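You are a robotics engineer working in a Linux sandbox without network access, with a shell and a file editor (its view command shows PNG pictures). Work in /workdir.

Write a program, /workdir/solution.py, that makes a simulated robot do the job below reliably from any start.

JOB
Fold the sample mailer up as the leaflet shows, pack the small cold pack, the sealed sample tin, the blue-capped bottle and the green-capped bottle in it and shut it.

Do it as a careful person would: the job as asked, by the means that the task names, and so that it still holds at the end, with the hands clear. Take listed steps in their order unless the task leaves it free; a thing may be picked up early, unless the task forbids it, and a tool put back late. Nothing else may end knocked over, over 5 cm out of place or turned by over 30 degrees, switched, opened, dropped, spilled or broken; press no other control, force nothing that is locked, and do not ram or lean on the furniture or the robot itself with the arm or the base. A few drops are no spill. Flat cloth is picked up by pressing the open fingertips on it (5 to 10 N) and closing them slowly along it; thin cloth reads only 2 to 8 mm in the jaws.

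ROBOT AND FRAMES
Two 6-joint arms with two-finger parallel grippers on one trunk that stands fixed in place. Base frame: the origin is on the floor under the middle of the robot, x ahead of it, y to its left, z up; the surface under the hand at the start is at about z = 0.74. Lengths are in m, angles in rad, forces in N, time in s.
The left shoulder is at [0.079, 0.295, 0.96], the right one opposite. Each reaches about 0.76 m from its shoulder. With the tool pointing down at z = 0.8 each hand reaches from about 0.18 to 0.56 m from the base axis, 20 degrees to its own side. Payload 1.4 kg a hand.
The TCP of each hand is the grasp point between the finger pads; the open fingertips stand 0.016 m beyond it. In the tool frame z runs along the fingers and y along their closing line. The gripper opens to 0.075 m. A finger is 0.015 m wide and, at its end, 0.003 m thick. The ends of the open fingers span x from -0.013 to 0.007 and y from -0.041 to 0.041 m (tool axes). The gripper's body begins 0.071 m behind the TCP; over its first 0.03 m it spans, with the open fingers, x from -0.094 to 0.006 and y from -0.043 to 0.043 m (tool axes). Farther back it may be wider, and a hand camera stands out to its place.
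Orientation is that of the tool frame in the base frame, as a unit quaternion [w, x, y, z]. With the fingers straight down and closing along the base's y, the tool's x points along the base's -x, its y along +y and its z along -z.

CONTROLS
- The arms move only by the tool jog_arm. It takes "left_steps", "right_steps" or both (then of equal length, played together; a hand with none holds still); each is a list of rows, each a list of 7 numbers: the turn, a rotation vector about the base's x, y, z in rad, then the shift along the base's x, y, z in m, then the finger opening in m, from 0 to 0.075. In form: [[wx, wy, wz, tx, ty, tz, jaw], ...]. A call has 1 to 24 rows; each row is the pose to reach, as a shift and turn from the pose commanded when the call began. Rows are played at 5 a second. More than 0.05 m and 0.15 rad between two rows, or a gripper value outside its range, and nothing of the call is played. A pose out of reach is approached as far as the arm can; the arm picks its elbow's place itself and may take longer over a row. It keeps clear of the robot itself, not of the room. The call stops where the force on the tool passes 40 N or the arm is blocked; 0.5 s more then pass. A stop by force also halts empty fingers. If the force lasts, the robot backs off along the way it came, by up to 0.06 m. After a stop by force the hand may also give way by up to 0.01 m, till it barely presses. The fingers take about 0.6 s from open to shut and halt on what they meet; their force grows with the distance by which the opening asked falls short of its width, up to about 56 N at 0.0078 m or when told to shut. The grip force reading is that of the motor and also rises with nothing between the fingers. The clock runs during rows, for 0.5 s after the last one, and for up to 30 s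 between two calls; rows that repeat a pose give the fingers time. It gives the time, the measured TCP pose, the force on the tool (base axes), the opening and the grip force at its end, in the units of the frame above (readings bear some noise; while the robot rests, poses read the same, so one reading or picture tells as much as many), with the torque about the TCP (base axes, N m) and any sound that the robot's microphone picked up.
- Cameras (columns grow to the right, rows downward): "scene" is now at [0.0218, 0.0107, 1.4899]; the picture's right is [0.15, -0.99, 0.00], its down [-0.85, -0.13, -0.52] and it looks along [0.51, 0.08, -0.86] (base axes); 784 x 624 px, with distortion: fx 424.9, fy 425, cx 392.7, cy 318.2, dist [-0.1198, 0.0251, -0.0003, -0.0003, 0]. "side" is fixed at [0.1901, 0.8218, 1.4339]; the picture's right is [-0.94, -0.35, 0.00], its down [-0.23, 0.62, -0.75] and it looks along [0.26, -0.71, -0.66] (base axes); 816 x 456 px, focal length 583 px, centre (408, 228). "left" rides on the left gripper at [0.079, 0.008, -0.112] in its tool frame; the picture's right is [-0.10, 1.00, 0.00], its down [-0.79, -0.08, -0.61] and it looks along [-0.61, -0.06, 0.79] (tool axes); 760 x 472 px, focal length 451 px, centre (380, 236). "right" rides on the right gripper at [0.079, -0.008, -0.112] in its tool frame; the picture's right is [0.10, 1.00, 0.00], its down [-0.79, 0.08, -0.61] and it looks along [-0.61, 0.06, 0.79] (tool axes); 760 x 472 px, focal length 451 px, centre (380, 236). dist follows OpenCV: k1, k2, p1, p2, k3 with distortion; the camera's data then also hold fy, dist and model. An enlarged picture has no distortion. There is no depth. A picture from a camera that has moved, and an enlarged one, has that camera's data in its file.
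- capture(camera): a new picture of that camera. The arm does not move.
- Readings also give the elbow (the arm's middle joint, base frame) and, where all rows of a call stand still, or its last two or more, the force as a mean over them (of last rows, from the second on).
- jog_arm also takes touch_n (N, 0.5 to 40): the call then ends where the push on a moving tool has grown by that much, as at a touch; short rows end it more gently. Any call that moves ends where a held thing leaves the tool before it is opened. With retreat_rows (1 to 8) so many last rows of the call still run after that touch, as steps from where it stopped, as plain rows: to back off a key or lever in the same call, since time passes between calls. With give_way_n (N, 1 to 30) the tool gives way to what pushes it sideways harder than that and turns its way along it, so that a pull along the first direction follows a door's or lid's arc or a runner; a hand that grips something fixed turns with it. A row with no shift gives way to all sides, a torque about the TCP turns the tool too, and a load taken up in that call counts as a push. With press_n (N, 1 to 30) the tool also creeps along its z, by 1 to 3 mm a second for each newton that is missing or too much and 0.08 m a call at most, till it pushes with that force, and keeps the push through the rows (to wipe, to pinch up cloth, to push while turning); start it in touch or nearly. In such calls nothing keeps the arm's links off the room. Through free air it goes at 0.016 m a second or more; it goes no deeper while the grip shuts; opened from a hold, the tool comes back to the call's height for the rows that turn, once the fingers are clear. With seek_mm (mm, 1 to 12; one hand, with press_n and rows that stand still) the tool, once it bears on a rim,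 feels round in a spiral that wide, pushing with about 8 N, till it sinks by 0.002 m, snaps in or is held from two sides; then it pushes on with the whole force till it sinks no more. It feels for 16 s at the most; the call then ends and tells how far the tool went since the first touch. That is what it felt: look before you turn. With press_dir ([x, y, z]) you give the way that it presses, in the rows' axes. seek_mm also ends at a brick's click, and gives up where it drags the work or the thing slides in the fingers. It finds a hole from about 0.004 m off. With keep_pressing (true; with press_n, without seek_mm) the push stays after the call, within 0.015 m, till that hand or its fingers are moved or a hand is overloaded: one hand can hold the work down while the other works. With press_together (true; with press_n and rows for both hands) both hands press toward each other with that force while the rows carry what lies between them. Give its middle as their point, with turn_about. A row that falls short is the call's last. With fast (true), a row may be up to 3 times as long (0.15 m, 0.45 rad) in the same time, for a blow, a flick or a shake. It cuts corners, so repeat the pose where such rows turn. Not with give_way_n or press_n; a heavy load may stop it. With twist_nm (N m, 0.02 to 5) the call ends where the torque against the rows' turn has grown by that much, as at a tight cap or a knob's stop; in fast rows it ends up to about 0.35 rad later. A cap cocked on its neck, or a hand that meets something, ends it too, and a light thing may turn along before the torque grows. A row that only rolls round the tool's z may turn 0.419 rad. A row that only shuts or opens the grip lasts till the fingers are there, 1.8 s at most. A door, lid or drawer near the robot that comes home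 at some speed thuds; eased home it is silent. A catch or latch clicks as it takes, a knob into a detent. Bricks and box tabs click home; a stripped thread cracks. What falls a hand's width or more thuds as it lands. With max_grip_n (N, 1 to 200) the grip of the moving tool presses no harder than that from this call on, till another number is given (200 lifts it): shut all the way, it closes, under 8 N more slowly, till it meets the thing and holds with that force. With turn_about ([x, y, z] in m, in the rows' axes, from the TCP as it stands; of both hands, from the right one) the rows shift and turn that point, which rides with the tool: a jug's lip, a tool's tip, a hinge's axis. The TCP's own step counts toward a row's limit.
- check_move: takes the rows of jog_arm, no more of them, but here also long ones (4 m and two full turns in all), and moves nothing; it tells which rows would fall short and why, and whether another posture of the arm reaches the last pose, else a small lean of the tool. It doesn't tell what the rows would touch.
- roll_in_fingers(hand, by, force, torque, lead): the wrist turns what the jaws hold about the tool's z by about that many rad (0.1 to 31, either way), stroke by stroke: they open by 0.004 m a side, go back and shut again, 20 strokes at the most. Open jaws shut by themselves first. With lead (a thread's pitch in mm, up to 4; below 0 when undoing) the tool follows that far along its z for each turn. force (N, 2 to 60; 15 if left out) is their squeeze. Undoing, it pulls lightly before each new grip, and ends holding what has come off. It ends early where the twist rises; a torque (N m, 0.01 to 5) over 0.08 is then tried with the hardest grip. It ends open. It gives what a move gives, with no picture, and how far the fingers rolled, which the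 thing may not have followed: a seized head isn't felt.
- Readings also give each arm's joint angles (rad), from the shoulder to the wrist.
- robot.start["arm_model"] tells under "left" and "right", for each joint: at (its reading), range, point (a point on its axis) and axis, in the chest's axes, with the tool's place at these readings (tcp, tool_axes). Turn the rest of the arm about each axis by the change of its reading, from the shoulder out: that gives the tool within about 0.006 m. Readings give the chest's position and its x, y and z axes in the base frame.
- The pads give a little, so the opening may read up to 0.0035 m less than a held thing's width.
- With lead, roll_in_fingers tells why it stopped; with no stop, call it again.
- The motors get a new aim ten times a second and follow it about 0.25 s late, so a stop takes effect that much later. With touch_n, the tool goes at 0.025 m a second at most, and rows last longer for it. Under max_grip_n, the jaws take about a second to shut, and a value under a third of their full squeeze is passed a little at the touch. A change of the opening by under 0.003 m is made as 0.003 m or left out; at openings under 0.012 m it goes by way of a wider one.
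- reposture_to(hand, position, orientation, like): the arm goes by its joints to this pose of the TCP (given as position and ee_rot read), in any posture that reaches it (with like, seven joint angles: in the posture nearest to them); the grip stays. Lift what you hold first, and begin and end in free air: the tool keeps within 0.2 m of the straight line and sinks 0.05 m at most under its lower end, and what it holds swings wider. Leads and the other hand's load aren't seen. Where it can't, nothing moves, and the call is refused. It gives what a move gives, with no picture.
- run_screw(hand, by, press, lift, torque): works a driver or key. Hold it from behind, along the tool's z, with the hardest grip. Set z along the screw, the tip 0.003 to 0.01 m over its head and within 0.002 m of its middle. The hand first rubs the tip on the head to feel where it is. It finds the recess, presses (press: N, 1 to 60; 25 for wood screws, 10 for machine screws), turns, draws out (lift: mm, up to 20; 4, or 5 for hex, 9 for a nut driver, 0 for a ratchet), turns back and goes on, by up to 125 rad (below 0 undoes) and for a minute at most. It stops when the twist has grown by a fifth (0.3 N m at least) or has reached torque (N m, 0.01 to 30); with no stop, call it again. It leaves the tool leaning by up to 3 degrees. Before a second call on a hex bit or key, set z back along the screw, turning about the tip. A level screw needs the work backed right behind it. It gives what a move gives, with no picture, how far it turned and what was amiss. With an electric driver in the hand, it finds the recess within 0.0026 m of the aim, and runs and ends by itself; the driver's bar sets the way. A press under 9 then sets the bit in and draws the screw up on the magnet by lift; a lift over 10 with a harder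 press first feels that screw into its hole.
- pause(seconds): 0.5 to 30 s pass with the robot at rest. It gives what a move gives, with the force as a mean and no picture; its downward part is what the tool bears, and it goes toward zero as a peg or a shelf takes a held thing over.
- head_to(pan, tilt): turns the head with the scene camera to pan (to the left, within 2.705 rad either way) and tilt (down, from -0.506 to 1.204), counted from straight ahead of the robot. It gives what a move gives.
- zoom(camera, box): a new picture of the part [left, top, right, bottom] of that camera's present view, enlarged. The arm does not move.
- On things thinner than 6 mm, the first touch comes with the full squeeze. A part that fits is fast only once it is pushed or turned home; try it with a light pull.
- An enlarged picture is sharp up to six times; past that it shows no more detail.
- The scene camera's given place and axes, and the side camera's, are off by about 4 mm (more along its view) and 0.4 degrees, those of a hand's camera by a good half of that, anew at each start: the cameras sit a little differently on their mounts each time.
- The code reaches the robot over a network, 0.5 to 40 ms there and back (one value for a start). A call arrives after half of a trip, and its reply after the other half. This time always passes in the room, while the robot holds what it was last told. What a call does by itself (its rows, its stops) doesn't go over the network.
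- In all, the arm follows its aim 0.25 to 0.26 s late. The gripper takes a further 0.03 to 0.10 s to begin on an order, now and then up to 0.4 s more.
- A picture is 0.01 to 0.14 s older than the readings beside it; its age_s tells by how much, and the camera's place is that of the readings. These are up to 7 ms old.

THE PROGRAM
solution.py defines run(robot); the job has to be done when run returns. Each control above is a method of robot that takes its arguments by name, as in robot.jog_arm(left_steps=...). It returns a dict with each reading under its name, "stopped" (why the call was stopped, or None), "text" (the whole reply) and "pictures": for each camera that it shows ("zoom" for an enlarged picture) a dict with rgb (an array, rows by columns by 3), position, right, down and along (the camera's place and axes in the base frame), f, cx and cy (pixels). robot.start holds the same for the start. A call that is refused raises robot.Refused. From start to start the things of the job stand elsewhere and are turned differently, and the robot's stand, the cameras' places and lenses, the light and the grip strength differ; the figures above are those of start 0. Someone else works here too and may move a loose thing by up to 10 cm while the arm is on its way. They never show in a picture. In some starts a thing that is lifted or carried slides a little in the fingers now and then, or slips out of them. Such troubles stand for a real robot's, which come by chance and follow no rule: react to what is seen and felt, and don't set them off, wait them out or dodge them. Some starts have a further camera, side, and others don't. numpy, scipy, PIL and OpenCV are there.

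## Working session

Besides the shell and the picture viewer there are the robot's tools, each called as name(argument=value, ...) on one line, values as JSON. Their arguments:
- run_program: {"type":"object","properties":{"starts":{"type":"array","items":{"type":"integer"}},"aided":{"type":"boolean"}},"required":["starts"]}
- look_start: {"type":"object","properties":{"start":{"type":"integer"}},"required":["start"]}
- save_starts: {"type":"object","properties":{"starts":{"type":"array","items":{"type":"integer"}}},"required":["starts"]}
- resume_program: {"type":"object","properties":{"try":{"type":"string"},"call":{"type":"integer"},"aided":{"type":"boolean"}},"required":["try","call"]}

Start 0 reads:
time: 0.0
left_position: [0.3277, 0.2153, 0.9521]
left_ee_rot: [-0.01, 0.002, 1.0, 0.006]
left_wrist_force: [0.2, 0.2, 0.6]
left_torque: [-0.02, -0.02, -0.02]
left_gripper_width: 0.0751
left_gripper_force: 0.1
left_joint angles: [0.269, 0.22, 0.0, 1.695, 1.25, 1.578, 0.267]
left_elbow: [0.1348, 0.2789, 1.218]
right_position: [0.3238, -0.0897, 0.9525]
right_ee_rot: [0.01, -0.003, 1.0, 0.001]
right_wrist_force: [0.5, -0.1, 0.8]
right_torque: [0.0, -0.02, -0.01]
right_gripper_width: 0.0751
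right_gripper_force: 0.1
right_joint angles: [0.604, 0.377, 0.0, 1.48, 1.267, 1.58, 0.599]
right_elbow: [0.156, -0.233, 1.2049]
chest position: [-0.0002, -0.0001, 0.9601]
chest axes: [[1.0, -0.0002, 0.0], [0.0002, 1.0, 0.0], [0.0, 0.0, 1.0]]
head pan, tilt: [0.155, 1.028]
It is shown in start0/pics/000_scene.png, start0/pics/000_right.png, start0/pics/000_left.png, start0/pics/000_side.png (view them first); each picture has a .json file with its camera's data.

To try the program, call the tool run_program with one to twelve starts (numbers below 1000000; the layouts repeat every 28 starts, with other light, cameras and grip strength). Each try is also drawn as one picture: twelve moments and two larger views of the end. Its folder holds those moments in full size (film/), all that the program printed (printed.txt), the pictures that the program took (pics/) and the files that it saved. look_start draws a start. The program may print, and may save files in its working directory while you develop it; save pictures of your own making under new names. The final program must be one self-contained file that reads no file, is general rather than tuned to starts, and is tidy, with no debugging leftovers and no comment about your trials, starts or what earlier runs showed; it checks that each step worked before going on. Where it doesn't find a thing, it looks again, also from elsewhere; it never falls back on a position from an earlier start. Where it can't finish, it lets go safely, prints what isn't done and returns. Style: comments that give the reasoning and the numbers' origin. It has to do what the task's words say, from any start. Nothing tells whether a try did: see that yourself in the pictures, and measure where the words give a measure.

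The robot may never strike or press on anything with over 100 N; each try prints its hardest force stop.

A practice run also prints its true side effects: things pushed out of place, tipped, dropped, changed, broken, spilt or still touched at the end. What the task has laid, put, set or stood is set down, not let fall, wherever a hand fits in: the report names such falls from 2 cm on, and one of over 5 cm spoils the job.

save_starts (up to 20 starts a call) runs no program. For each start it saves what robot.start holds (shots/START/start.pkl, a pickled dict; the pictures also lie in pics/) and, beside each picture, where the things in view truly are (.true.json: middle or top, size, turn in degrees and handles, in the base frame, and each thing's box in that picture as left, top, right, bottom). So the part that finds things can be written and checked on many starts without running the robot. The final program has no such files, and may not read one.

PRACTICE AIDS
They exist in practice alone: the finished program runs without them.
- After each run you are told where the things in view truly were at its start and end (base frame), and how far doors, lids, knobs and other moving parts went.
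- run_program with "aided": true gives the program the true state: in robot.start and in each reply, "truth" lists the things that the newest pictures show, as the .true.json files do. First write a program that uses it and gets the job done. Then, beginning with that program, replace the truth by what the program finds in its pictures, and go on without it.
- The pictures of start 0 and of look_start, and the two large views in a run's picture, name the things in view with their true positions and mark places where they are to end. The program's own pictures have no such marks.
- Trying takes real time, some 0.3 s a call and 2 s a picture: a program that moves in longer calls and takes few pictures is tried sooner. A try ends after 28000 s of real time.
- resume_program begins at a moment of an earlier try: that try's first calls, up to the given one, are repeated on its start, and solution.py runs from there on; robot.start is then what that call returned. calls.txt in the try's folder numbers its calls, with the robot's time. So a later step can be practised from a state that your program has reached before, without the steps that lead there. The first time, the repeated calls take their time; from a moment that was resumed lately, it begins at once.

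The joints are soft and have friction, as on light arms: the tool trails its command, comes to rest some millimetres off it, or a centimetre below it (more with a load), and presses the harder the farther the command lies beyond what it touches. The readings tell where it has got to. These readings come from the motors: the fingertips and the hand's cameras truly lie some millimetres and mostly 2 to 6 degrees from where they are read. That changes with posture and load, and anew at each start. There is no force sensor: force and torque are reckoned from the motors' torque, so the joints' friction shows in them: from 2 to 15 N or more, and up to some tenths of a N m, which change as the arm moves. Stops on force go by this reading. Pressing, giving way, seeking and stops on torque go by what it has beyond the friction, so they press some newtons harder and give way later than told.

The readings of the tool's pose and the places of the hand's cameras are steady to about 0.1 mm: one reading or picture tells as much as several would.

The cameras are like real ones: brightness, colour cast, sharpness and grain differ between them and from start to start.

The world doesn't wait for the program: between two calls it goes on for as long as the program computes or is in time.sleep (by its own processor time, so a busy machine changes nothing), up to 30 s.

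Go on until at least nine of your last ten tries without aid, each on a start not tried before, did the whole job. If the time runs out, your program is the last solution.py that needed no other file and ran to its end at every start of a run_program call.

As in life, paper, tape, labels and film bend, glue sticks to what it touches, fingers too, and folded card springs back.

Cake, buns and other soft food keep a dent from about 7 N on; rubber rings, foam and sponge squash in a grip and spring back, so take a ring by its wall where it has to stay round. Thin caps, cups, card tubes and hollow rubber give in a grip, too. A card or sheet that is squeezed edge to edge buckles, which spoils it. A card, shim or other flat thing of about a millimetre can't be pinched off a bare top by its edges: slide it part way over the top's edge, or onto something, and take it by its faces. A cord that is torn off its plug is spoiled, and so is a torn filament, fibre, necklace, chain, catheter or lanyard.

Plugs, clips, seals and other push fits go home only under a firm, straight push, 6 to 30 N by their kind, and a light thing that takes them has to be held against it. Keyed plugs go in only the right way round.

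```bash
cd /workdir; ls -laR . | head -50; cat start0/pics/*.json | head -150; nproc; free -g; python3 -V
```

```text
.:
total 16
drwxr-xr-x  4 agent agent 4096 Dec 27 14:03 .
drwxr-xr-x 22 root  root  4096 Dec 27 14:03 ..
drwxr-xr-x  2 agent agent 4096 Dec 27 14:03 pics
drwxr-xr-x  3 agent agent 4096 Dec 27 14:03 start0

./pics:
total 8
drwxr-xr-x 2 agent agent 4096 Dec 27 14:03 .
drwxr-xr-x 4 agent agent 4096 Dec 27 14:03 ..

./start0:
total 12
drwxr-xr-x 3 agent agent 4096 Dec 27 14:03 .
drwxr-xr-x 4 agent agent 4096 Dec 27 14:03 ..
drwxr-xr-x 2 agent agent 4096 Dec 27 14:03 pics

./start0/pics:
total 2116
drwxr-xr-x 2 agent agent   4096 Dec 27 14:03 .
drwxr-xr-x 3 agent agent   4096 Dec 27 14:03 ..
-rw-r--r-- 1 agent agent    197 Jan  1  1970 000_left.json
-rw-r--r-- 1 agent agent 524062 Jan  1  1970 000_left.png
-rw-r--r-- 1 agent agent    195 Jan  1  1970 000_right.json
-rw-r--r-- 1 agent agent 408053 Jan  1  1970 000_right.png
-rw-r--r-- 1 agent agent    278 Jan  1  1970 000_scene.json
-rw-r--r-- 1 agent agent 643620 Jan  1  1970 000_scene.png
-rw-r--r-- 1 agent agent    198 Jan  1  1970 000_side.json
-rw-r--r-- 1 agent agent 559083 Jan  1  1970 000_side.png
{"position": [0.251, 0.2225, 1.0669], "right": [0.1012, 0.9948, 0.0105], "down": [0.7983, -0.0876, 0.5959], "along": [0.5937, -0.0519, -0.803], "f": 451.2, "cx": 380.0, "cy": 236.0, "age_s": 0.016}{"position": [0.2423, -0.0977, 1.0629], "right": [-0.1007, 0.9949, -0.0], "down": [0.775, 0.0785, 0.627], "along": [0.6238, 0.0631, -0.7791], "f": 451.2, "cx": 380.0, "cy": 236.0, "age_s": 0.037}{"position": [0.0218, 0.0107, 1.4899], "right": [0.1549, -0.9879, 0.0], "down": [-0.8456, -0.1326, -0.5171], "along": [0.5109, 0.0801, -0.8559], "f": 424.9, "cx": 392.7, "cy": 318.2, "fy": 425.0, "dist": [-0.1198, 0.0251, -0.0003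, -0.0003, 0], "model": "radial", "age_s": 0.035}{"position": [0.1901, 0.8218, 1.4339], "right": [-0.9385, -0.3453, 0.0], "down": [-0.2271, 0.6171, -0.7534], "along": [0.2601, -0.707, -0.6576], "f": 582.7, "cx": 408.0, "cy": 228.0, "age_s": 0.065}2
               total        used        free      shared  buff/cache   available
Mem:               3           0           3           0           0           3
Swap:              0           0           0
Python 3.13.15
```

View /workdir/start0/pics/000_scene.png

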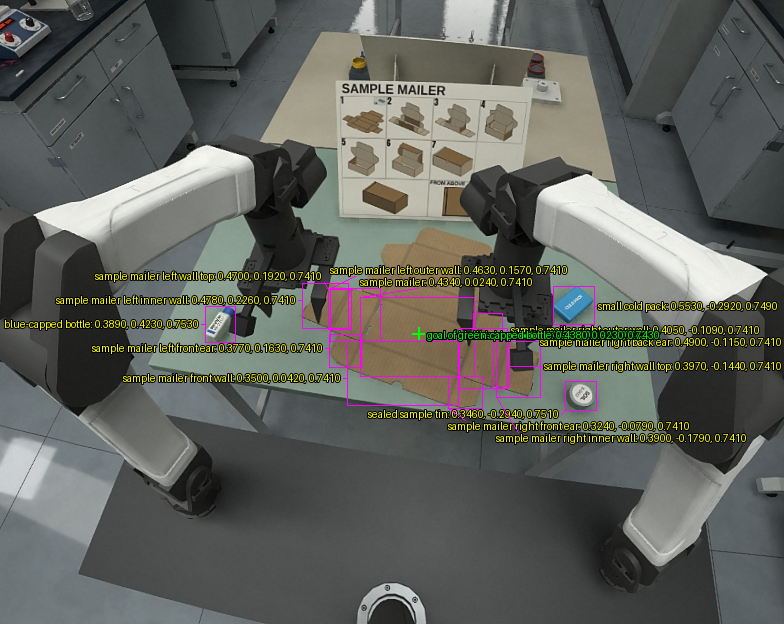

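View /workdir/start0/pics/000_right.png

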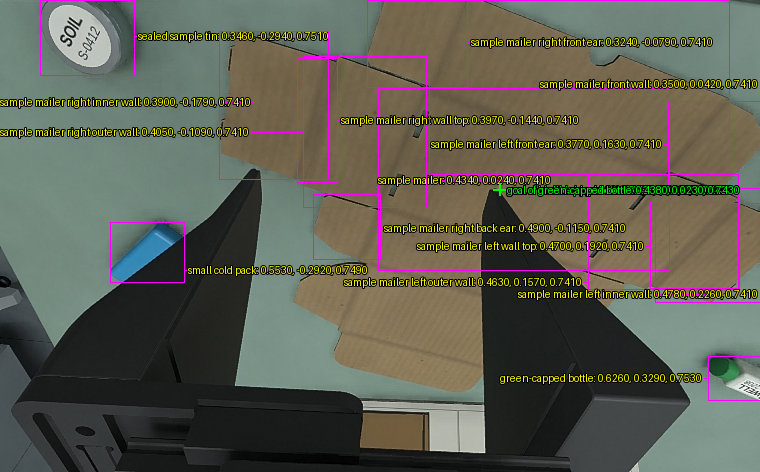

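View /workdir/start0/pics/000_left.png

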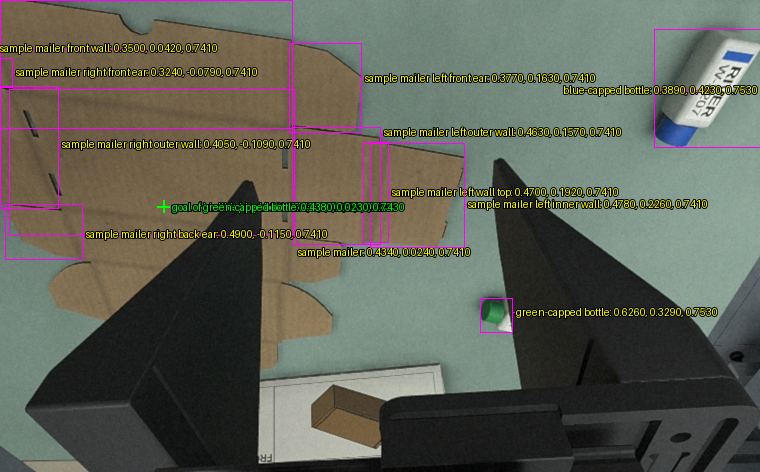

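View /workdir/start0/pics/000_side.png

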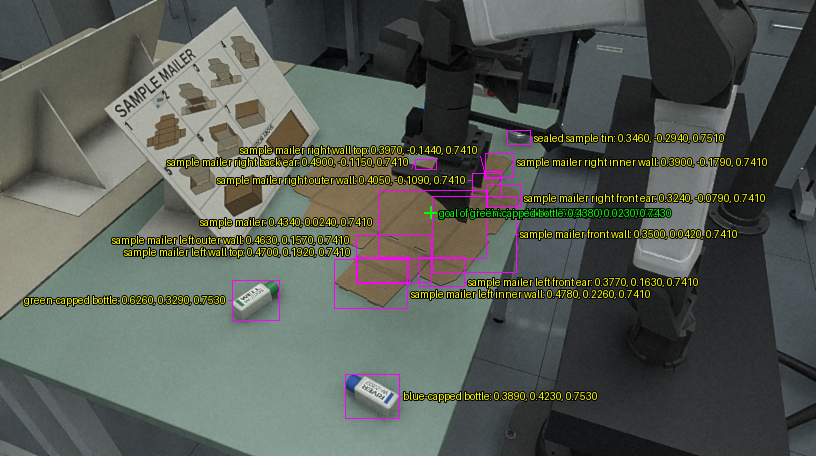

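save_starts(starts=[0,1,2,3,4,5,6,7,8,9,10,11,12,13])

```text
shots/0: start.pkl, pics/000_scene.true.json, pics/000_right.true.json, pics/000_left.true.json, pics/000_side.true.json
shots/1: start.pkl, pics/000_scene.true.json, pics/000_right.true.json, pics/000_left.true.json, pics/000_side.true.json
shots/2: start.pkl, pics/000_scene.true.json, pics/000_right.true.json, pics/000_left.true.json, pics/000_side.true.json
shots/3: start.pkl, pics/000_scene.true.json, pics/000_right.true.json, pics/000_left.true.json, pics/000_side.true.json
shots/4: start.pkl, pics/000_scene.true.json, pics/000_right.true.json, pics/000_left.true.json, pics/000_side.true.json
shots/5: start.pkl, pics/000_scene.true.json, pics/000_right.true.json, pics/000_left.true.json, pics/000_side.true.json
shots/6: start.pkl, pics/000_scene.true.json, pics/000_right.true.json, pics/000_left.true.json, pics/000_side.true.json
shots/7: start.pkl, pics/000_scene.true.json, pics/000_right.true.json, pics/000_left.true.json, pics/000_side.true.json
shots/8: start.pkl, pics/000_scene.true.json, pics/000_right.true.json, pics/000_left.true.json, pics/000_side.true.json
shots/9: start.pkl, pics/000_scene.true.json, pics/000_right.true.json, pics/000_left.true.json, pics/000_side.true.json
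shots/10: start.pkl, pics/000_scene.true.json, pics/000_right.true.json, pics/000_left.true.json, pics/000_side.true.json
shots/11: start.pkl, pics/000_scene.true.json, pics/000_right.true.json, pics/000_left.true.json, pics/000_side.true.json
shots/12: start.pkl, pics/000_scene.true.json, pics/000_right.true.json, pics/000_left.true.json, pics/000_side.true.json
shots/13: start.pkl, pics/000_scene.true.json, pics/000_right.true.json, pics/000_left.true.json, pics/000_side.true.json
```

```bash
cd /workdir; cat > solution.py <<'EOF'
import pickle, numpy as np
def run(robot):
    s = robot.start
    print({k:(v if k not in('pictures',) else list(v)) for k,v in s.items()})
    r = robot.zoom(camera='scene', box=[325,70,540,230])
    print({k:(v if k not in('pictures',) else list(v)) for k,v in r.items()})
    r = robot.zoom(camera='scene', box=[335,92,435,160])
    r = robot.zoom(camera='scene', box=[430,92,530,160])
    r = robot.zoom(camera='scene', box=[335,130,435,200])
    r = robot.zoom(camera='scene', box=[420,130,530,220])
    rows=[[0,0,0,0,0.03*i,0.01*i,0.075] for i in range(1,7)]
    rows2=[[0,0,0,0,-0.045*i,0.01*i,0.075] for i in range(1,7)]
    r = robot.jog_arm(left_steps=rows,right_steps=rows2)
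    print({k:(v if k not in('pictures',) else list(v)) for k,v in r.items()})
    r = robot.capture(camera='scene')
    r = robot.zoom(camera='scene', box=[325,70,540,230])
    r = robot.zoom(camera='scene', box=[280,210,570,420])
EOF
```

```text
(no output)
```

run_program(starts=[0], aided=true)

```text
start 0: the program ran to its end; ended at 2 s after 9 calls; force stops 0; side effects: none; picture: runs/002_start0/film.png
truly, at the start (base frame, m): sample mailer middle [0.434, 0.024, 0.741], turned -102.0 degrees; small cold pack middle [0.553, -0.292, 0.749], turned -42.0 degrees; sample mailer inside top [0.438, 0.023, 0.743], turned -102.0 degrees; sealed sample tin middle [0.346, -0.294, 0.751], turned 144.0 degrees; blue-capped bottle middle [0.389, 0.423, 0.753], turned -12.0 degrees; green-capped bottle middle [0.626, 0.329, 0.753], turned -111.0 degrees; sample mailer right front ear middle [0.324, -0.079, 0.741], turned to -0.0 degrees (shut 90.0, open 0.0); sample mailer left front ear middle [0.377, 0.163, 0.741], turned to -0.0 degrees (shut 90.0, open 0.0); sample mailer right outer wall middle [0.405, -0.109, 0.741], turned to -0.0 degrees (shut 90.0, open 0.0); sample mailer right wall top middle [0.397, -0.144, 0.741], turned to 0.0 degrees (shut 90.0, open 0.0); sample mailer right inner wall middle [0.39, -0.179, 0.741], turned to 0.0 degrees (shut 90.0, open 0.0); sample mailer front wall middle [0.35, 0.042, 0.741], turned to 0.0 degrees (shut 90.0, open 0.0); sample mailer left wall top middle [0.47, 0.192, 0.741], turned to 0.0 degrees (shut 90.0, open 0.0); sample mailer left outer wall middle [0.463, 0.157, 0.741], turned to -0.0 degrees (shut 90.0, open 0.0); sample mailer left inner wall middle [0.478, 0.226, 0.741],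 turned to 0.0 degrees (shut 90.0, open 0.0); sample mailer right back ear middle [0.49, -0.115, 0.741], turned to 0.0 degrees (shut 90.0, open 0.0)
truly, at the end (base frame, m): sample mailer middle [0.434, 0.024, 0.741], turned -102.0 degrees; small cold pack middle [0.553, -0.292, 0.749], turned -42.0 degrees; sample mailer inside top [0.438, 0.023, 0.743], turned -102.0 degrees; sealed sample tin middle [0.346, -0.294, 0.751], turned 144.0 degrees; blue-capped bottle middle [0.389, 0.423, 0.753], turned -12.0 degrees; green-capped bottle middle [0.626, 0.329, 0.753], turned -111.0 degrees; sample mailer right inner wall middle [0.39, -0.179, 0.741], turned to 0.0 degrees (shut 90.0, open 0.0); sample mailer right wall top middle [0.397, -0.144, 0.741], turned to 0.0 degrees (shut 90.0, open 0.0); sample mailer left inner wall middle [0.478, 0.226, 0.741], turned to 0.0 degrees (shut 90.0, open 0.0); sample mailer left front ear middle [0.377, 0.163, 0.741], turned to -0.0 degrees (shut 90.0, open 0.0); sample mailer left wall top middle [0.47, 0.192, 0.741], turned to 0.0 degrees (shut 90.0, open 0.0); sample mailer right outer wall middle [0.405, -0.109, 0.741], turned to -0.0 degrees (shut 90.0, open 0.0); sample mailer left outer wall middle [0.463, 0.157, 0.741], turned to -0.0 degrees (shut 90.0, open 0.0); sample mailer right front ear middle [0.324, -0.079, 0.741], turned to -0.0 degrees (shut 90.0, open 0.0); sample mailer right back ear middle [0.49, -0.115, 0.741], turned to 0.0 degrees (shut 90.0, open 0.0); sample mailer right lid wing middle [0.577, -0.126, 0.741], turned to 0.0 degrees (shut 90.0, open 0.0)
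truly, parts that move: sample mailer right front ear turns from 90 (shut) to 0 (open) degrees: -0 at the start, -0 to -0 on the way, -0 at the end; sample mailer left front ear turns from 90 (shut) to 0 (open) degrees: -0 at the start, -0 to -0 on the way, -0 at the end; sample mailer right outer wall turns from 90 (shut) to 0 (open) degrees: -0 at the start, -0 to -0 on the way, -0 at the end; sample mailer right wall top turns from 90 (shut) to 0 (open) degrees: 0 at the start, 0 to 0 on the way, 0 at the end; sample mailer right inner wall turns from 90 (shut) to 0 (open) degrees: 0 at the start, 0 to 0 on the way, 0 at the end; sample mailer front wall turns from 90 (shut) to 0 (open) degrees: 0 at the start, 0 to 0 on the way, 0 at the end; sample mailer left wall top turns from 90 (shut) to 0 (open) degrees: 0 at the start, 0 to 0 on the way, 0 at the end; sample mailer left outer wall turns from 90 (shut) to 0 (open) degrees: -0 at the start, -0 to -0 on the way, -0 at the end
lt': 0, 'foot_top_z': [0.74, 0.762]}, {'name': 'blue-capped bottle', 'centre': [0.389, 0.423, 0.753], 'size': [0.074, 0.026, 0.026], 'yaw': -12.0, 'tilt': 0, 'foot_top_z': [0.74, 0.766]}, {'name': 'green-capped bottle', 'centre': [0.626, 0.329, 0.753], 'size': [0.074, 0.026, 0.026], 'yaw': -111.0, 'tilt': 0, 'foot_top_z': [0.74, 0.766]}, {'name': 'sample mailer right inner wall', 'centre': [0.39, -0.179, 0.741], 'handles': [[0.384, -0.202, 0.741]], 'moves': 'turns', 'axis': [-0.98, 0.21, 0.0], 'pivot': [0.396, -0.147, 0.741], 'now': 0.0, 'shut_open': [90.0, 0.0]}, {'name': 'sample mailer right wall top', 'centre': [0.397, -0.144, 0.741], 'moves': 'turns', 'axis': [-0.98, 0.21, 0.0], 'pivot': [0.398, -0.141, 0.741], 'now': 0.0, 'shut_open': [90.0, 0.0]}, {'name': 'sample mailer left inner wall',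 'centre': [0.478, 0.226, 0.741], 'handles': [[0.483, 0.25, 0.741]], 'moves': 'turns', 'axis': [0.98, -0.21, 0.0], 'pivot': [0.471, 0.195, 0.741], 'now': 0.0, 'shut_open': [90.0, 0.0]}, {'name': 'sample mailer left front ear', 'centre': [0.377, 0.163, 0.741], 'handles': [[0.385, 0.18, 0.741]], 'moves': 'turns', 'axis': [0.98, -0.21, 0.0], 'pivot': [0.37, 0.14, 0.741], 'now': -0.0, 'shut_open': [90.0, 0.0]}, {'name': 'sample mailer left wall top', 'centre': [0.47, 0.192, 0.741], 'moves': 'turns', 'axis': [0.98, -0.21, 0.0], 'pivot': [0.47, 0.188, 0.741], 'now': 0.0, 'shut_open': [90.0, 0.0]}, {'name': 'sample mailer right outer wall', 'centre': [0.405, -0.109, 0.741], 'moves': 'turns', 'axis': [-0.98, 0.21, 0.0], 'pivot': [0.412, -0.077, 0.741], 'now': -0.0, 'shut_open': [90.0, 0.0]}, {'name': 'sample mailer left outer wall', 'centre': [0.463, 0.157, 0.741], 'moves': 'turns', 'axis': [0.98, -0.21, 0.0], 'pivot': [0.456, 0.125, 0.741], 'now': -0.0, 'shut_open': [90.0, 0.0]}, {'name': 'sample mailer right front ear', 'centre': [0.324, -0.079, 0.741], 'handles': [[0.324, -0.098, 0.741]], 'moves': 'turns', 'axis': [-0.98, 0.21, 0.0], 'pivot': [0.327, -0.055, 0.741], 'now': -0.0, 'shut_open': [90.0, 0.0]}, {'name': 'sample mailer right back ear', 'centre': [0.49, -0.115, 0.741], 'handles': [[0.483, -0.132, 0.741]], 'moves': 'turns', 'axis': [-0.98, 0.21, 0.0], 'pivot': [0.498, -0.092, 0.741], 'now': 0.0, 'shut_open': [90.0, 0.0]}, {'name': 'sample mailer right lid wing', 'centre': [0.577, -0.126, 0.741], 'handles': [[0.581, -0.152, 0.741]], 'moves': 'turns', 'axis': [-0.98, 0.21, 0.0], 'pivot': [0.58, -0.102, 0.741], 'now': 0.0, 'shut_open': [90.0, 0.0]}], 'pictures': []}
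```

```bash
cd /workdir; ls -R runs/002_start0; cat runs/002_start0/calls.txt; head -c 9000 runs/002_start0/printed.txt; echo; cat shots/0/pics/000_scene.true.json
```

```text
runs/002_start0:
calls.txt
film
film.png
pics
printed.txt
solution.py

runs/002_start0/film:
00_0s.png
01_0s.png
02_0s.png
03_2s.png
04_2s.png
05_2s.png
06_2s.png
07_2s.png
08_2s.png
09_2s.png
10_2s.png
11_2s.png

runs/002_start0/pics:
000_left.json
000_left.png
000_right.json
000_right.png
000_scene.json
000_scene.png
000_side.json
000_side.png
001_zoom.json
001_zoom.png
002_zoom.json
002_zoom.png
003_zoom.json
003_zoom.png
004_zoom.json
004_zoom.png
005_zoom.json
005_zoom.png
007_scene.json
007_scene.png
008_zoom.json
008_zoom.png
009_zoom.json
009_zoom.png
1 0.1 s zoom
2 0.1 s zoom
3 0.2 s zoom
4 0.2 s zoom
5 0.3 s zoom
6 2.0 s jog_arm
7 2.0 s capture
8 2.1 s zoom
9 2.1 s zoom
{'stopped': None, 'text': 'time: 0.0\nleft_position: [0.3277, 0.2153, 0.9521]\nleft_ee_rot: [-0.01, 0.002, 1.0, 0.006]\nleft_wrist_force: [0.2, 0.2, 0.6]\nleft_torque: [-0.02, -0.02, -0.02]\nleft_gripper_width: 0.0751\nleft_gripper_force: 0.1\nleft_joint angles: [0.269, 0.22, 0.0, 1.695, 1.25, 1.578, 0.267]\nleft_elbow: [0.1348, 0.2789, 1.218]\nright_position: [0.3238, -0.0897, 0.9525]\nright_ee_rot: [0.01, -0.003, 1.0, 0.001]\nright_wrist_force: [0.5, -0.1, 0.8]\nright_torque: [0.0, -0.02, -0.01]\nright_gripper_width: 0.0751\nright_gripper_force: 0.1\nright_joint angles: [0.604, 0.377, 0.0, 1.48, 1.267, 1.58, 0.599]\nright_elbow: [0.156, -0.233, 1.2049]\nchest position: [-0.0002, -0.0001, 0.9601]\nchest axes: [[1.0, -0.0002, 0.0], [0.0002, 1.0, 0.0], [0.0, 0.0, 1.0]]\nhead pan, tilt: [0.155, 1.028]', 'time': 0.0, 'left_position': [0.3277, 0.2153, 0.9521], 'left_ee_rot': [-0.01, 0.002, 1.0, 0.006], 'left_wrist_force': [0.2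, 0.2, 0.6], 'left_torque': [-0.02, -0.02, -0.02], 'left_gripper_width': 0.0751, 'left_gripper_force': 0.1, 'left_joint angles': [0.269, 0.22, 0.0, 1.695, 1.25, 1.578, 0.267], 'left_elbow': [0.1348, 0.2789, 1.218], 'right_position': [0.3238, -0.0897, 0.9525], 'right_ee_rot': [0.01, -0.003, 1.0, 0.001], 'right_wrist_force': [0.5, -0.1, 0.8], 'right_torque': [0.0, -0.02, -0.01], 'right_gripper_width': 0.0751, 'right_gripper_force': 0.1, 'right_joint angles': [0.604, 0.377, 0.0, 1.48, 1.267, 1.58, 0.599], 'right_elbow': [0.156, -0.233, 1.2049], 'chest position': [-0.0002, -0.0001, 0.9601], 'chest axes': [[1.0, -0.0002, 0.0], [0.0002, 1.0, 0.0], [0.0, 0.0, 1.0]], 'head pan, tilt': [0.155, 1.028], 'truth': [{'name': 'sample mailer', 'centre': [0.434, 0.024, 0.741], 'size': [0.206, 0.108, 0.003], 'yaw': -102.0, 'tilt': 0, 'foot_top_z': [0.74, 0.743]}, {'name': 'small cold pack', 'centre': [0.553, -0.292, 0.749], 'size': [0.085, 0.05, 0.018], 'yaw': -42.0, 'tilt': 0, 'foot_top_z': [0.74, 0.758]}, {'name': 'sample mailer inside', 'top': [0.438, 0.023, 0.743], 'size': [0.162, 0.081], 'yaw': -102.0}, {'name': 'sealed sample tin', 'centre': [0.346, -0.294, 0.751], 'size': [0.05, 0.05, 0.022], 'yaw': 144.0, 'tilt': 0, 'foot_top_z': [0.74, 0.762]}, {'name': 'blue-capped bottle', 'centre': [0.389, 0.423, 0.753], 'size': [0.074, 0.026, 0.026], 'yaw': -12.0, 'tilt': 0, 'foot_top_z': [0.74, 0.766]}, {'name': 'green-capped bottle', 'centre': [0.626, 0.329, 0.753], 'size': [0.074, 0.026, 0.026], 'yaw': -111.0, 'tilt': 0, 'foot_top_z': [0.74, 0.766]}, {'name': 'sample mailer right front ear', 'centre': [0.324, -0.079, 0.741], 'handles': [[0.324, -0.098, 0.741]], 'moves': 'turns', 'axis': [-0.98, 0.21, 0.0], 'pivot': [0.327, -0.055, 0.741], 'now': -0.0, 'shut_open': [90.0, 0.0]}, {'name': 'sample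 mailer left front ear', 'centre': [0.377, 0.163, 0.741], 'handles': [[0.385, 0.18, 0.741]], 'moves': 'turns', 'axis': [0.98, -0.21, 0.0], 'pivot': [0.37, 0.14, 0.741], 'now': -0.0, 'shut_open': [90.0, 0.0]}, {'name': 'sample mailer right outer wall', 'centre': [0.405, -0.109, 0.741], 'moves': 'turns', 'axis': [-0.98, 0.21, 0.0], 'pivot': [0.412, -0.077, 0.741], 'now': -0.0, 'shut_open': [90.0, 0.0]}, {'name': 'sample mailer right wall top', 'centre': [0.397, -0.144, 0.741], 'moves': 'turns', 'axis': [-0.98, 0.21, 0.0], 'pivot': [0.398, -0.141, 0.741], 'now': 0.0, 'shut_open': [90.0, 0.0]}, {'name': 'sample mailer right inner wall', 'centre': [0.39, -0.179, 0.741], 'handles': [[0.384, -0.202, 0.741]], 'moves': 'turns', 'axis': [-0.98, 0.21, 0.0], 'pivot': [0.396, -0.147, 0.741], 'now': 0.0, 'shut_open': [90.0, 0.0]}, {'name': 'sample mailer front wall', 'centre': [0.35, 0.042, 0.741], 'moves': 'turns', 'axis': [0.21, 0.98, 0.0], 'pivot': [0.381, 0.035, 0.741], 'now': 0.0, 'shut_open': [90.0, 0.0]}, {'name': 'sample mailer left wall top', 'centre': [0.47, 0.192, 0.741], 'moves': 'turns', 'axis': [0.98, -0.21, 0.0], 'pivot': [0.47, 0.188, 0.741], 'now': 0.0, 'shut_open': [90.0, 0.0]}, {'name': 'sample mailer left outer wall', 'centre': [0.463, 0.157, 0.741], 'moves': 'turns', 'axis': [0.98, -0.21, 0.0], 'pivot': [0.456, 0.125, 0.741], 'now': -0.0, 'shut_open': [90.0, 0.0]}, {'name': 'sample mailer left inner wall', 'centre': [0.478, 0.226, 0.741], 'handles': [[0.483, 0.25, 0.741]], 'moves': 'turns', 'axis': [0.98, -0.21, 0.0], 'pivot': [0.471, 0.195, 0.741], 'now': 0.0, 'shut_open': [90.0, 0.0]}, {'name': 'sample mailer right back ear', 'centre': [0.49, -0.115, 0.741], 'handles': [[0.483, -0.132, 0.741]], 'moves': 'turns', 'axis': [-0.98, 0.21, 0.0], 'pivot': [0.498, -0.092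, 0.741], 'now': 0.0, 'shut_open': [90.0, 0.0]}], 'pictures': ['scene', 'right', 'left', 'side'], 'arm_model': {'left': {'at': [0.2693, 0.21956, 0.0, 1.69559, 1.24878, 1.57813, 0.26669], 'range': [[-2.58309, 3.01942], [-1.53589, 2.05949], [0.0, 0.0], [0.03491, 3.05433], [-1.53589, 1.53589], [0.03491, 3.10669], [-2.05949, 2.05949]], 'point': [[0.06, 0.3, -0.0409], [0.0793, 0.2947, 0.0], [0.0793, 0.2947, 0.0], [0.1347, 0.2794, 0.2577], [0.3766, 0.2126, 0.2314], [0.413, 0.2026, 0.1566], [0.3743, 0.2135, 0.1222]], 'axis': [[0.0, 0.0, -1.0], [0.266, 0.964, 0.0], [0.0, 0.0, 0.0], [0.266, 0.964, 0.0], [0.266, 0.964, 0.0], [0.9637, -0.2659, -0.0224], [0.0196, -0.0131, 0.9997]], 'slides': [False, False, False, False, False, False, False], 'tcp': [0.3277, 0.2154, -0.0079], 'tool_axes': [[-0.9998, 0.0025, 0.0196], [0.0028, 0.9999, 0.013], [-0.0196, 0.0131, -0.9997]]}, 'right': {'at': [0.60371, 0.37717, 0.0, 1.48056, 1.26763, 1.57952, 0.599], 'range': [[-2.58309, 3.01942], [-1.53589, 2.05949], [0.0, 0.0], [0.03491, 3.05433], [-1.53589, 1.53589], [0.03491, 3.10669], [-2.05949, 2.05949]], 'point': [[0.06, -0.3, -0.0409], [0.0765, -0.2886, 0.0], [0.0765, -0.2886, 0.0], [0.1565, -0.2334, 0.2454], [0.3639, -0.0904, 0.2337], [0.3974, -0.0673, 0.1603], [0.3656, -0.0897, 0.1244]], 'axis': [[0.0, 0.0, 1.0], [-0.5677, 0.8232, 0.0], [0.0, 0.0, 0.0], [-0.5677, 0.8232, 0.0], [-0.5677, 0.8232, 0.0], [-0.8231, -0.5676, -0.0162], [0.0183, 0.002, -0.9998]], 'slides': [False, False, False, False, False, False, False], 'tcp': [0.324, -0.0896, -0.0074], 'tool_axes': [[-0.9998, -0.0046, -0.0183], [-0.0047, 1.0, 0.0019], [0.0183, 0.002, -0.9998]]}}}
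{'stopped': None, 'text': '3.46 times; it has an f, cx and cy of its own', '3.46 times; it has an f, cx and cy of its own': '', 'truth': [{'name': 'sample mailer', 'centre': [0.434, 0.024, 0.741], 'size': [0.206, 0.108, 0.003], 'yaw': -102.0, 'tilt': 0, 'foot_top_z': [0.74, 0.743]}, {'name': 'small cold pack', 'centre': [0.553, -0.292, 0.749], 'size': [0.085, 0.05, 0.018], 'yaw': -42.0, 'tilt': 0, 'foot_top_z': [0.74, 0.758]}, {'name': 'sample mailer inside', 'top': [0.438, 0.023, 0.743], 'size': [0.162, 0.081], 'yaw': -102.0}, {'name': 'sealed sample tin', 'centre': [0.346, -0.294, 0.751], 'size': [0.05, 0.05, 0.022], 'yaw': 144.0, 'tilt': 0, 'foot_top_z': [0.74, 0.762]}, {'name': 'blue-capped bottle', 'centre': [0.389, 0.423, 0.753], 'size': [0.074, 0.026, 0.026], 'yaw': -12.0, 'tilt': 0, 'foot_top_z': [0.74, 0.766]}, {'name': 'green-capped bottle', 'centre': [0.626, 0.329, 0.753], 'size': [0.074, 0.026, 0.026], 'yaw': -111.0, 'tilt': 0, 'foot_top_z': [0.74, 0.766]}, {'name': 'sample mailer right front ear', 'centre': [0.324, -0.079, 0.741], 'handles': [[0.324, -0.098, 0.741]], 'moves': 'turns', 'axis': [-0.98, 0.21, 0.0], 'pivot': [0.327, -0.055, 0.741], 'now': -0.0, 'shut_open': [90.0, 0.0]}, {'name': 'sample mailer left front ear', 'centre': [0.377, 0.163, 0.741], 'handles': [[0.385, 0.18, 0.741]], 'moves': 'turns', 'axis': [0.98, -0.21, 0.0], 'pivot': [0.37, 0.14, 0.741], 'now': -0.0, 'shut_open': [90.0, 0.0]}, {'name': 'sample mailer right outer wall', 'centre': [0.405, -0.109, 0.741], 'moves': 'turns', 'axis': [-0.98, 0.21, 0.0], 'pivot': [0.412, -0.077, 0.741], 'now': -0.0, 'shut_open': [90.0, 0.0]}, {'name': 'sample mailer right wall top', 'centre': [0.397, -0.144, 0.741], 'moves': 'turns', 'axis': [-0.98, 0.21, 0.0], 'pivot': [0.398, -0.141, 0.741], 'now': 0.0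, 'shut_open': [90.0, 0.0]}, {'name': 'sample mailer right inner wall', 'centre': [0.39, -0.179, 0.741], 'handles': [[0.384, -0.202, 0.741]], 'moves': 'turns', 'axis': [-0.98, 0.21, 0.0], 'pivot': [0.396, -0.147, 0.741], 'now': 0.0, 'shut_open': [90.0, 0.0]}, {'name': 'sample mailer front wall', 'centre': [0.35, 0.042, 0.741], 'moves': 'turns', 'axis': [0.21, 0.98, 0.0], 'pivot': [0.381, 0.035, 0.741], 'now': 0.0, 'shut_open': [90.0, 0.0]}, {'name': 'sample mailer left wall top', 'centre': [0.47, 0.192, 0.741], 'moves': 'turns', 'axis': [0.98, -0.21, 0.0], 'pivot': [0.47, 0.188, 0.741], 'now': 0.0, 'shut_open': [90.0, 0.0]}, {'name': 'sample mailer left outer wall', 'centre': [0.463, 0.157, 0.741], 'moves': 'turns', 'axis': [0.98, -0.21, 0.0], 'pivot': [0.456, 0.125, 0.741], 'now': -0.0, 'shut_open': [90.0, 0.0]}, {'name': 'sample mailer left inner wall', 'centre': [0.478, 0.226, 0.741], 'handles': [[0.483, 0.25, 0.741]], 'moves': 'turns', 'axis': [0.98, -0.21, 0.0], 'pivot': [0.471, 0.195, 0.741
{"time_s": 0.0, "things": [{"name": "sample mailer", "centre": [0.434, 0.024, 0.741], "size": [0.206, 0.108, 0.003], "yaw": -102.0, "tilt": 0, "foot_top_z": [0.74, 0.743], "box": [360, 297, 474, 376]}, {"name": "small cold pack", "centre": [0.553, -0.292, 0.749], "size": [0.085, 0.05, 0.018], "yaw": -42.0, "tilt": 0, "foot_top_z": [0.74, 0.758], "box": [553, 286, 594, 324]}, {"name": "sample mailer inside", "top": [0.438, 0.023, 0.743], "size": [0.162, 0.081], "yaw": -102.0}, {"name": "sealed sample tin", "centre": [0.346, -0.294, 0.751], "size": [0.05, 0.05, 0.022], "yaw": 144.0, "tilt": 0, "foot_top_z": [0.74, 0.762], "box": [565, 381, 596, 410]}, {"name": "blue-capped bottle", "centre": [0.389, 0.423, 0.753], "size": [0.074, 0.026, 0.026], "yaw": -12.0, "tilt": 0, "foot_top_z":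 [0.74, 0.766], "box": [205, 306, 235, 342]}, {"name": "green-capped bottle", "centre": [0.626, 0.329, 0.753], "size": [0.074, 0.026, 0.026], "yaw": -111.0, "tilt": 0, "foot_top_z": [0.74, 0.766]}, {"name": "sample mailer right front ear", "centre": [0.324, -0.079, 0.741], "handles": [[0.324, -0.098, 0.741]], "moves": "turns", "axis": [-0.98, 0.21, 0.0], "pivot": [0.327, -0.055, 0.741], "now": -0.0, "shut_open": [90.0, 0.0], "box": [448, 376, 482, 408]}, {"name": "sample mailer left front ear", "centre": [0.377, 0.163, 0.741], "handles": [[0.385, 0.18, 0.741]], "moves": "turns", "axis": [0.98, -0.21, 0.0], "pivot": [0.37, 0.14, 0.741], "now": -0.0, "shut_open": [90.0, 0.0], "box": [329, 334, 361, 367]}, {"name": "sample mailer right outer wall", "centre": [0.405, -0.109, 0.741], "moves": "turns", "axis": [-0.98, 0.21, 0.0], "pivot": [0.412, -0.077, 0.741], "now": -0.0, "shut_open": [90.0, 0.0], "box": [459, 328, 507, 388]}, {"name": "sample mailer right wall top", "centre": [0.397, -0.144, 0.741], "moves": "turns", "axis": [-0.98, 0.21, 0.0], "pivot": [0.398, -0.141, 0.741], "now": 0.0, "shut_open": [90.0, 0.0], "box": [493, 341, 509, 386]}, {"name": "sample mailer right inner wall", "centre": [0.39, -0.179, 0.741], "handles": [[0.384, -0.202, 0.741]], "moves": "turns", "axis": [-0.98, 0.21, 0.0], "pivot": [0.396, -0.147, 0.741], "now": 0.0, "shut_open": [90.0, 0.0], "box": [496, 341, 540, 397]}, {"name": "sample mailer front wall", "centre": [0.35, 0.042, 0.741], "moves": "turns", "axis": [0.21, 0.98, 0.0], "pivot": [0.381, 0.035, 0.741], "now": 0.0, "shut_open": [90.0, 0.0], "box": [347, 341, 458, 405]}, {"name": "sample mailer left wall top", "centre": [0.47, 0.192, 0.741], "moves": "turns", "axis": [0.98, -0.21, 0.0], "pivot": [0.47, 0.188, 0.741], "now": 0.0, "shut_open":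 [90.0, 0.0], "box": [328, 289, 351, 329]}, {"name": "sample mailer left outer wall", "centre": [0.463, 0.157, 0.741], "moves": "turns", "axis": [0.98, -0.21, 0.0], "pivot": [0.456, 0.125, 0.741], "now": -0.0, "shut_open": [90.0, 0.0], "box": [330, 288, 380, 341]}, {"name": "sample mailer left inner wall", "centre": [0.478, 0.226, 0.741], "handles": [[0.483, 0.25, 0.741]], "moves": "turns", "axis": [0.98, -0.21, 0.0], "pivot": [0.471, 0.195, 0.741], "now": 0.0, "shut_open": [90.0, 0.0], "box": [302, 283, 348, 328]}, {"name": "sample mailer right back ear", "centre": [0.49, -0.115, 0.741], "handles": [[0.483, -0.132, 0.741]], "moves": "turns", "axis": [-0.98, 0.21, 0.0], "pivot": [0.498, -0.092, 0.741], "now": 0.0, "shut_open": [90.0, 0.0], "box": [473, 313, 502, 335]}]}
```

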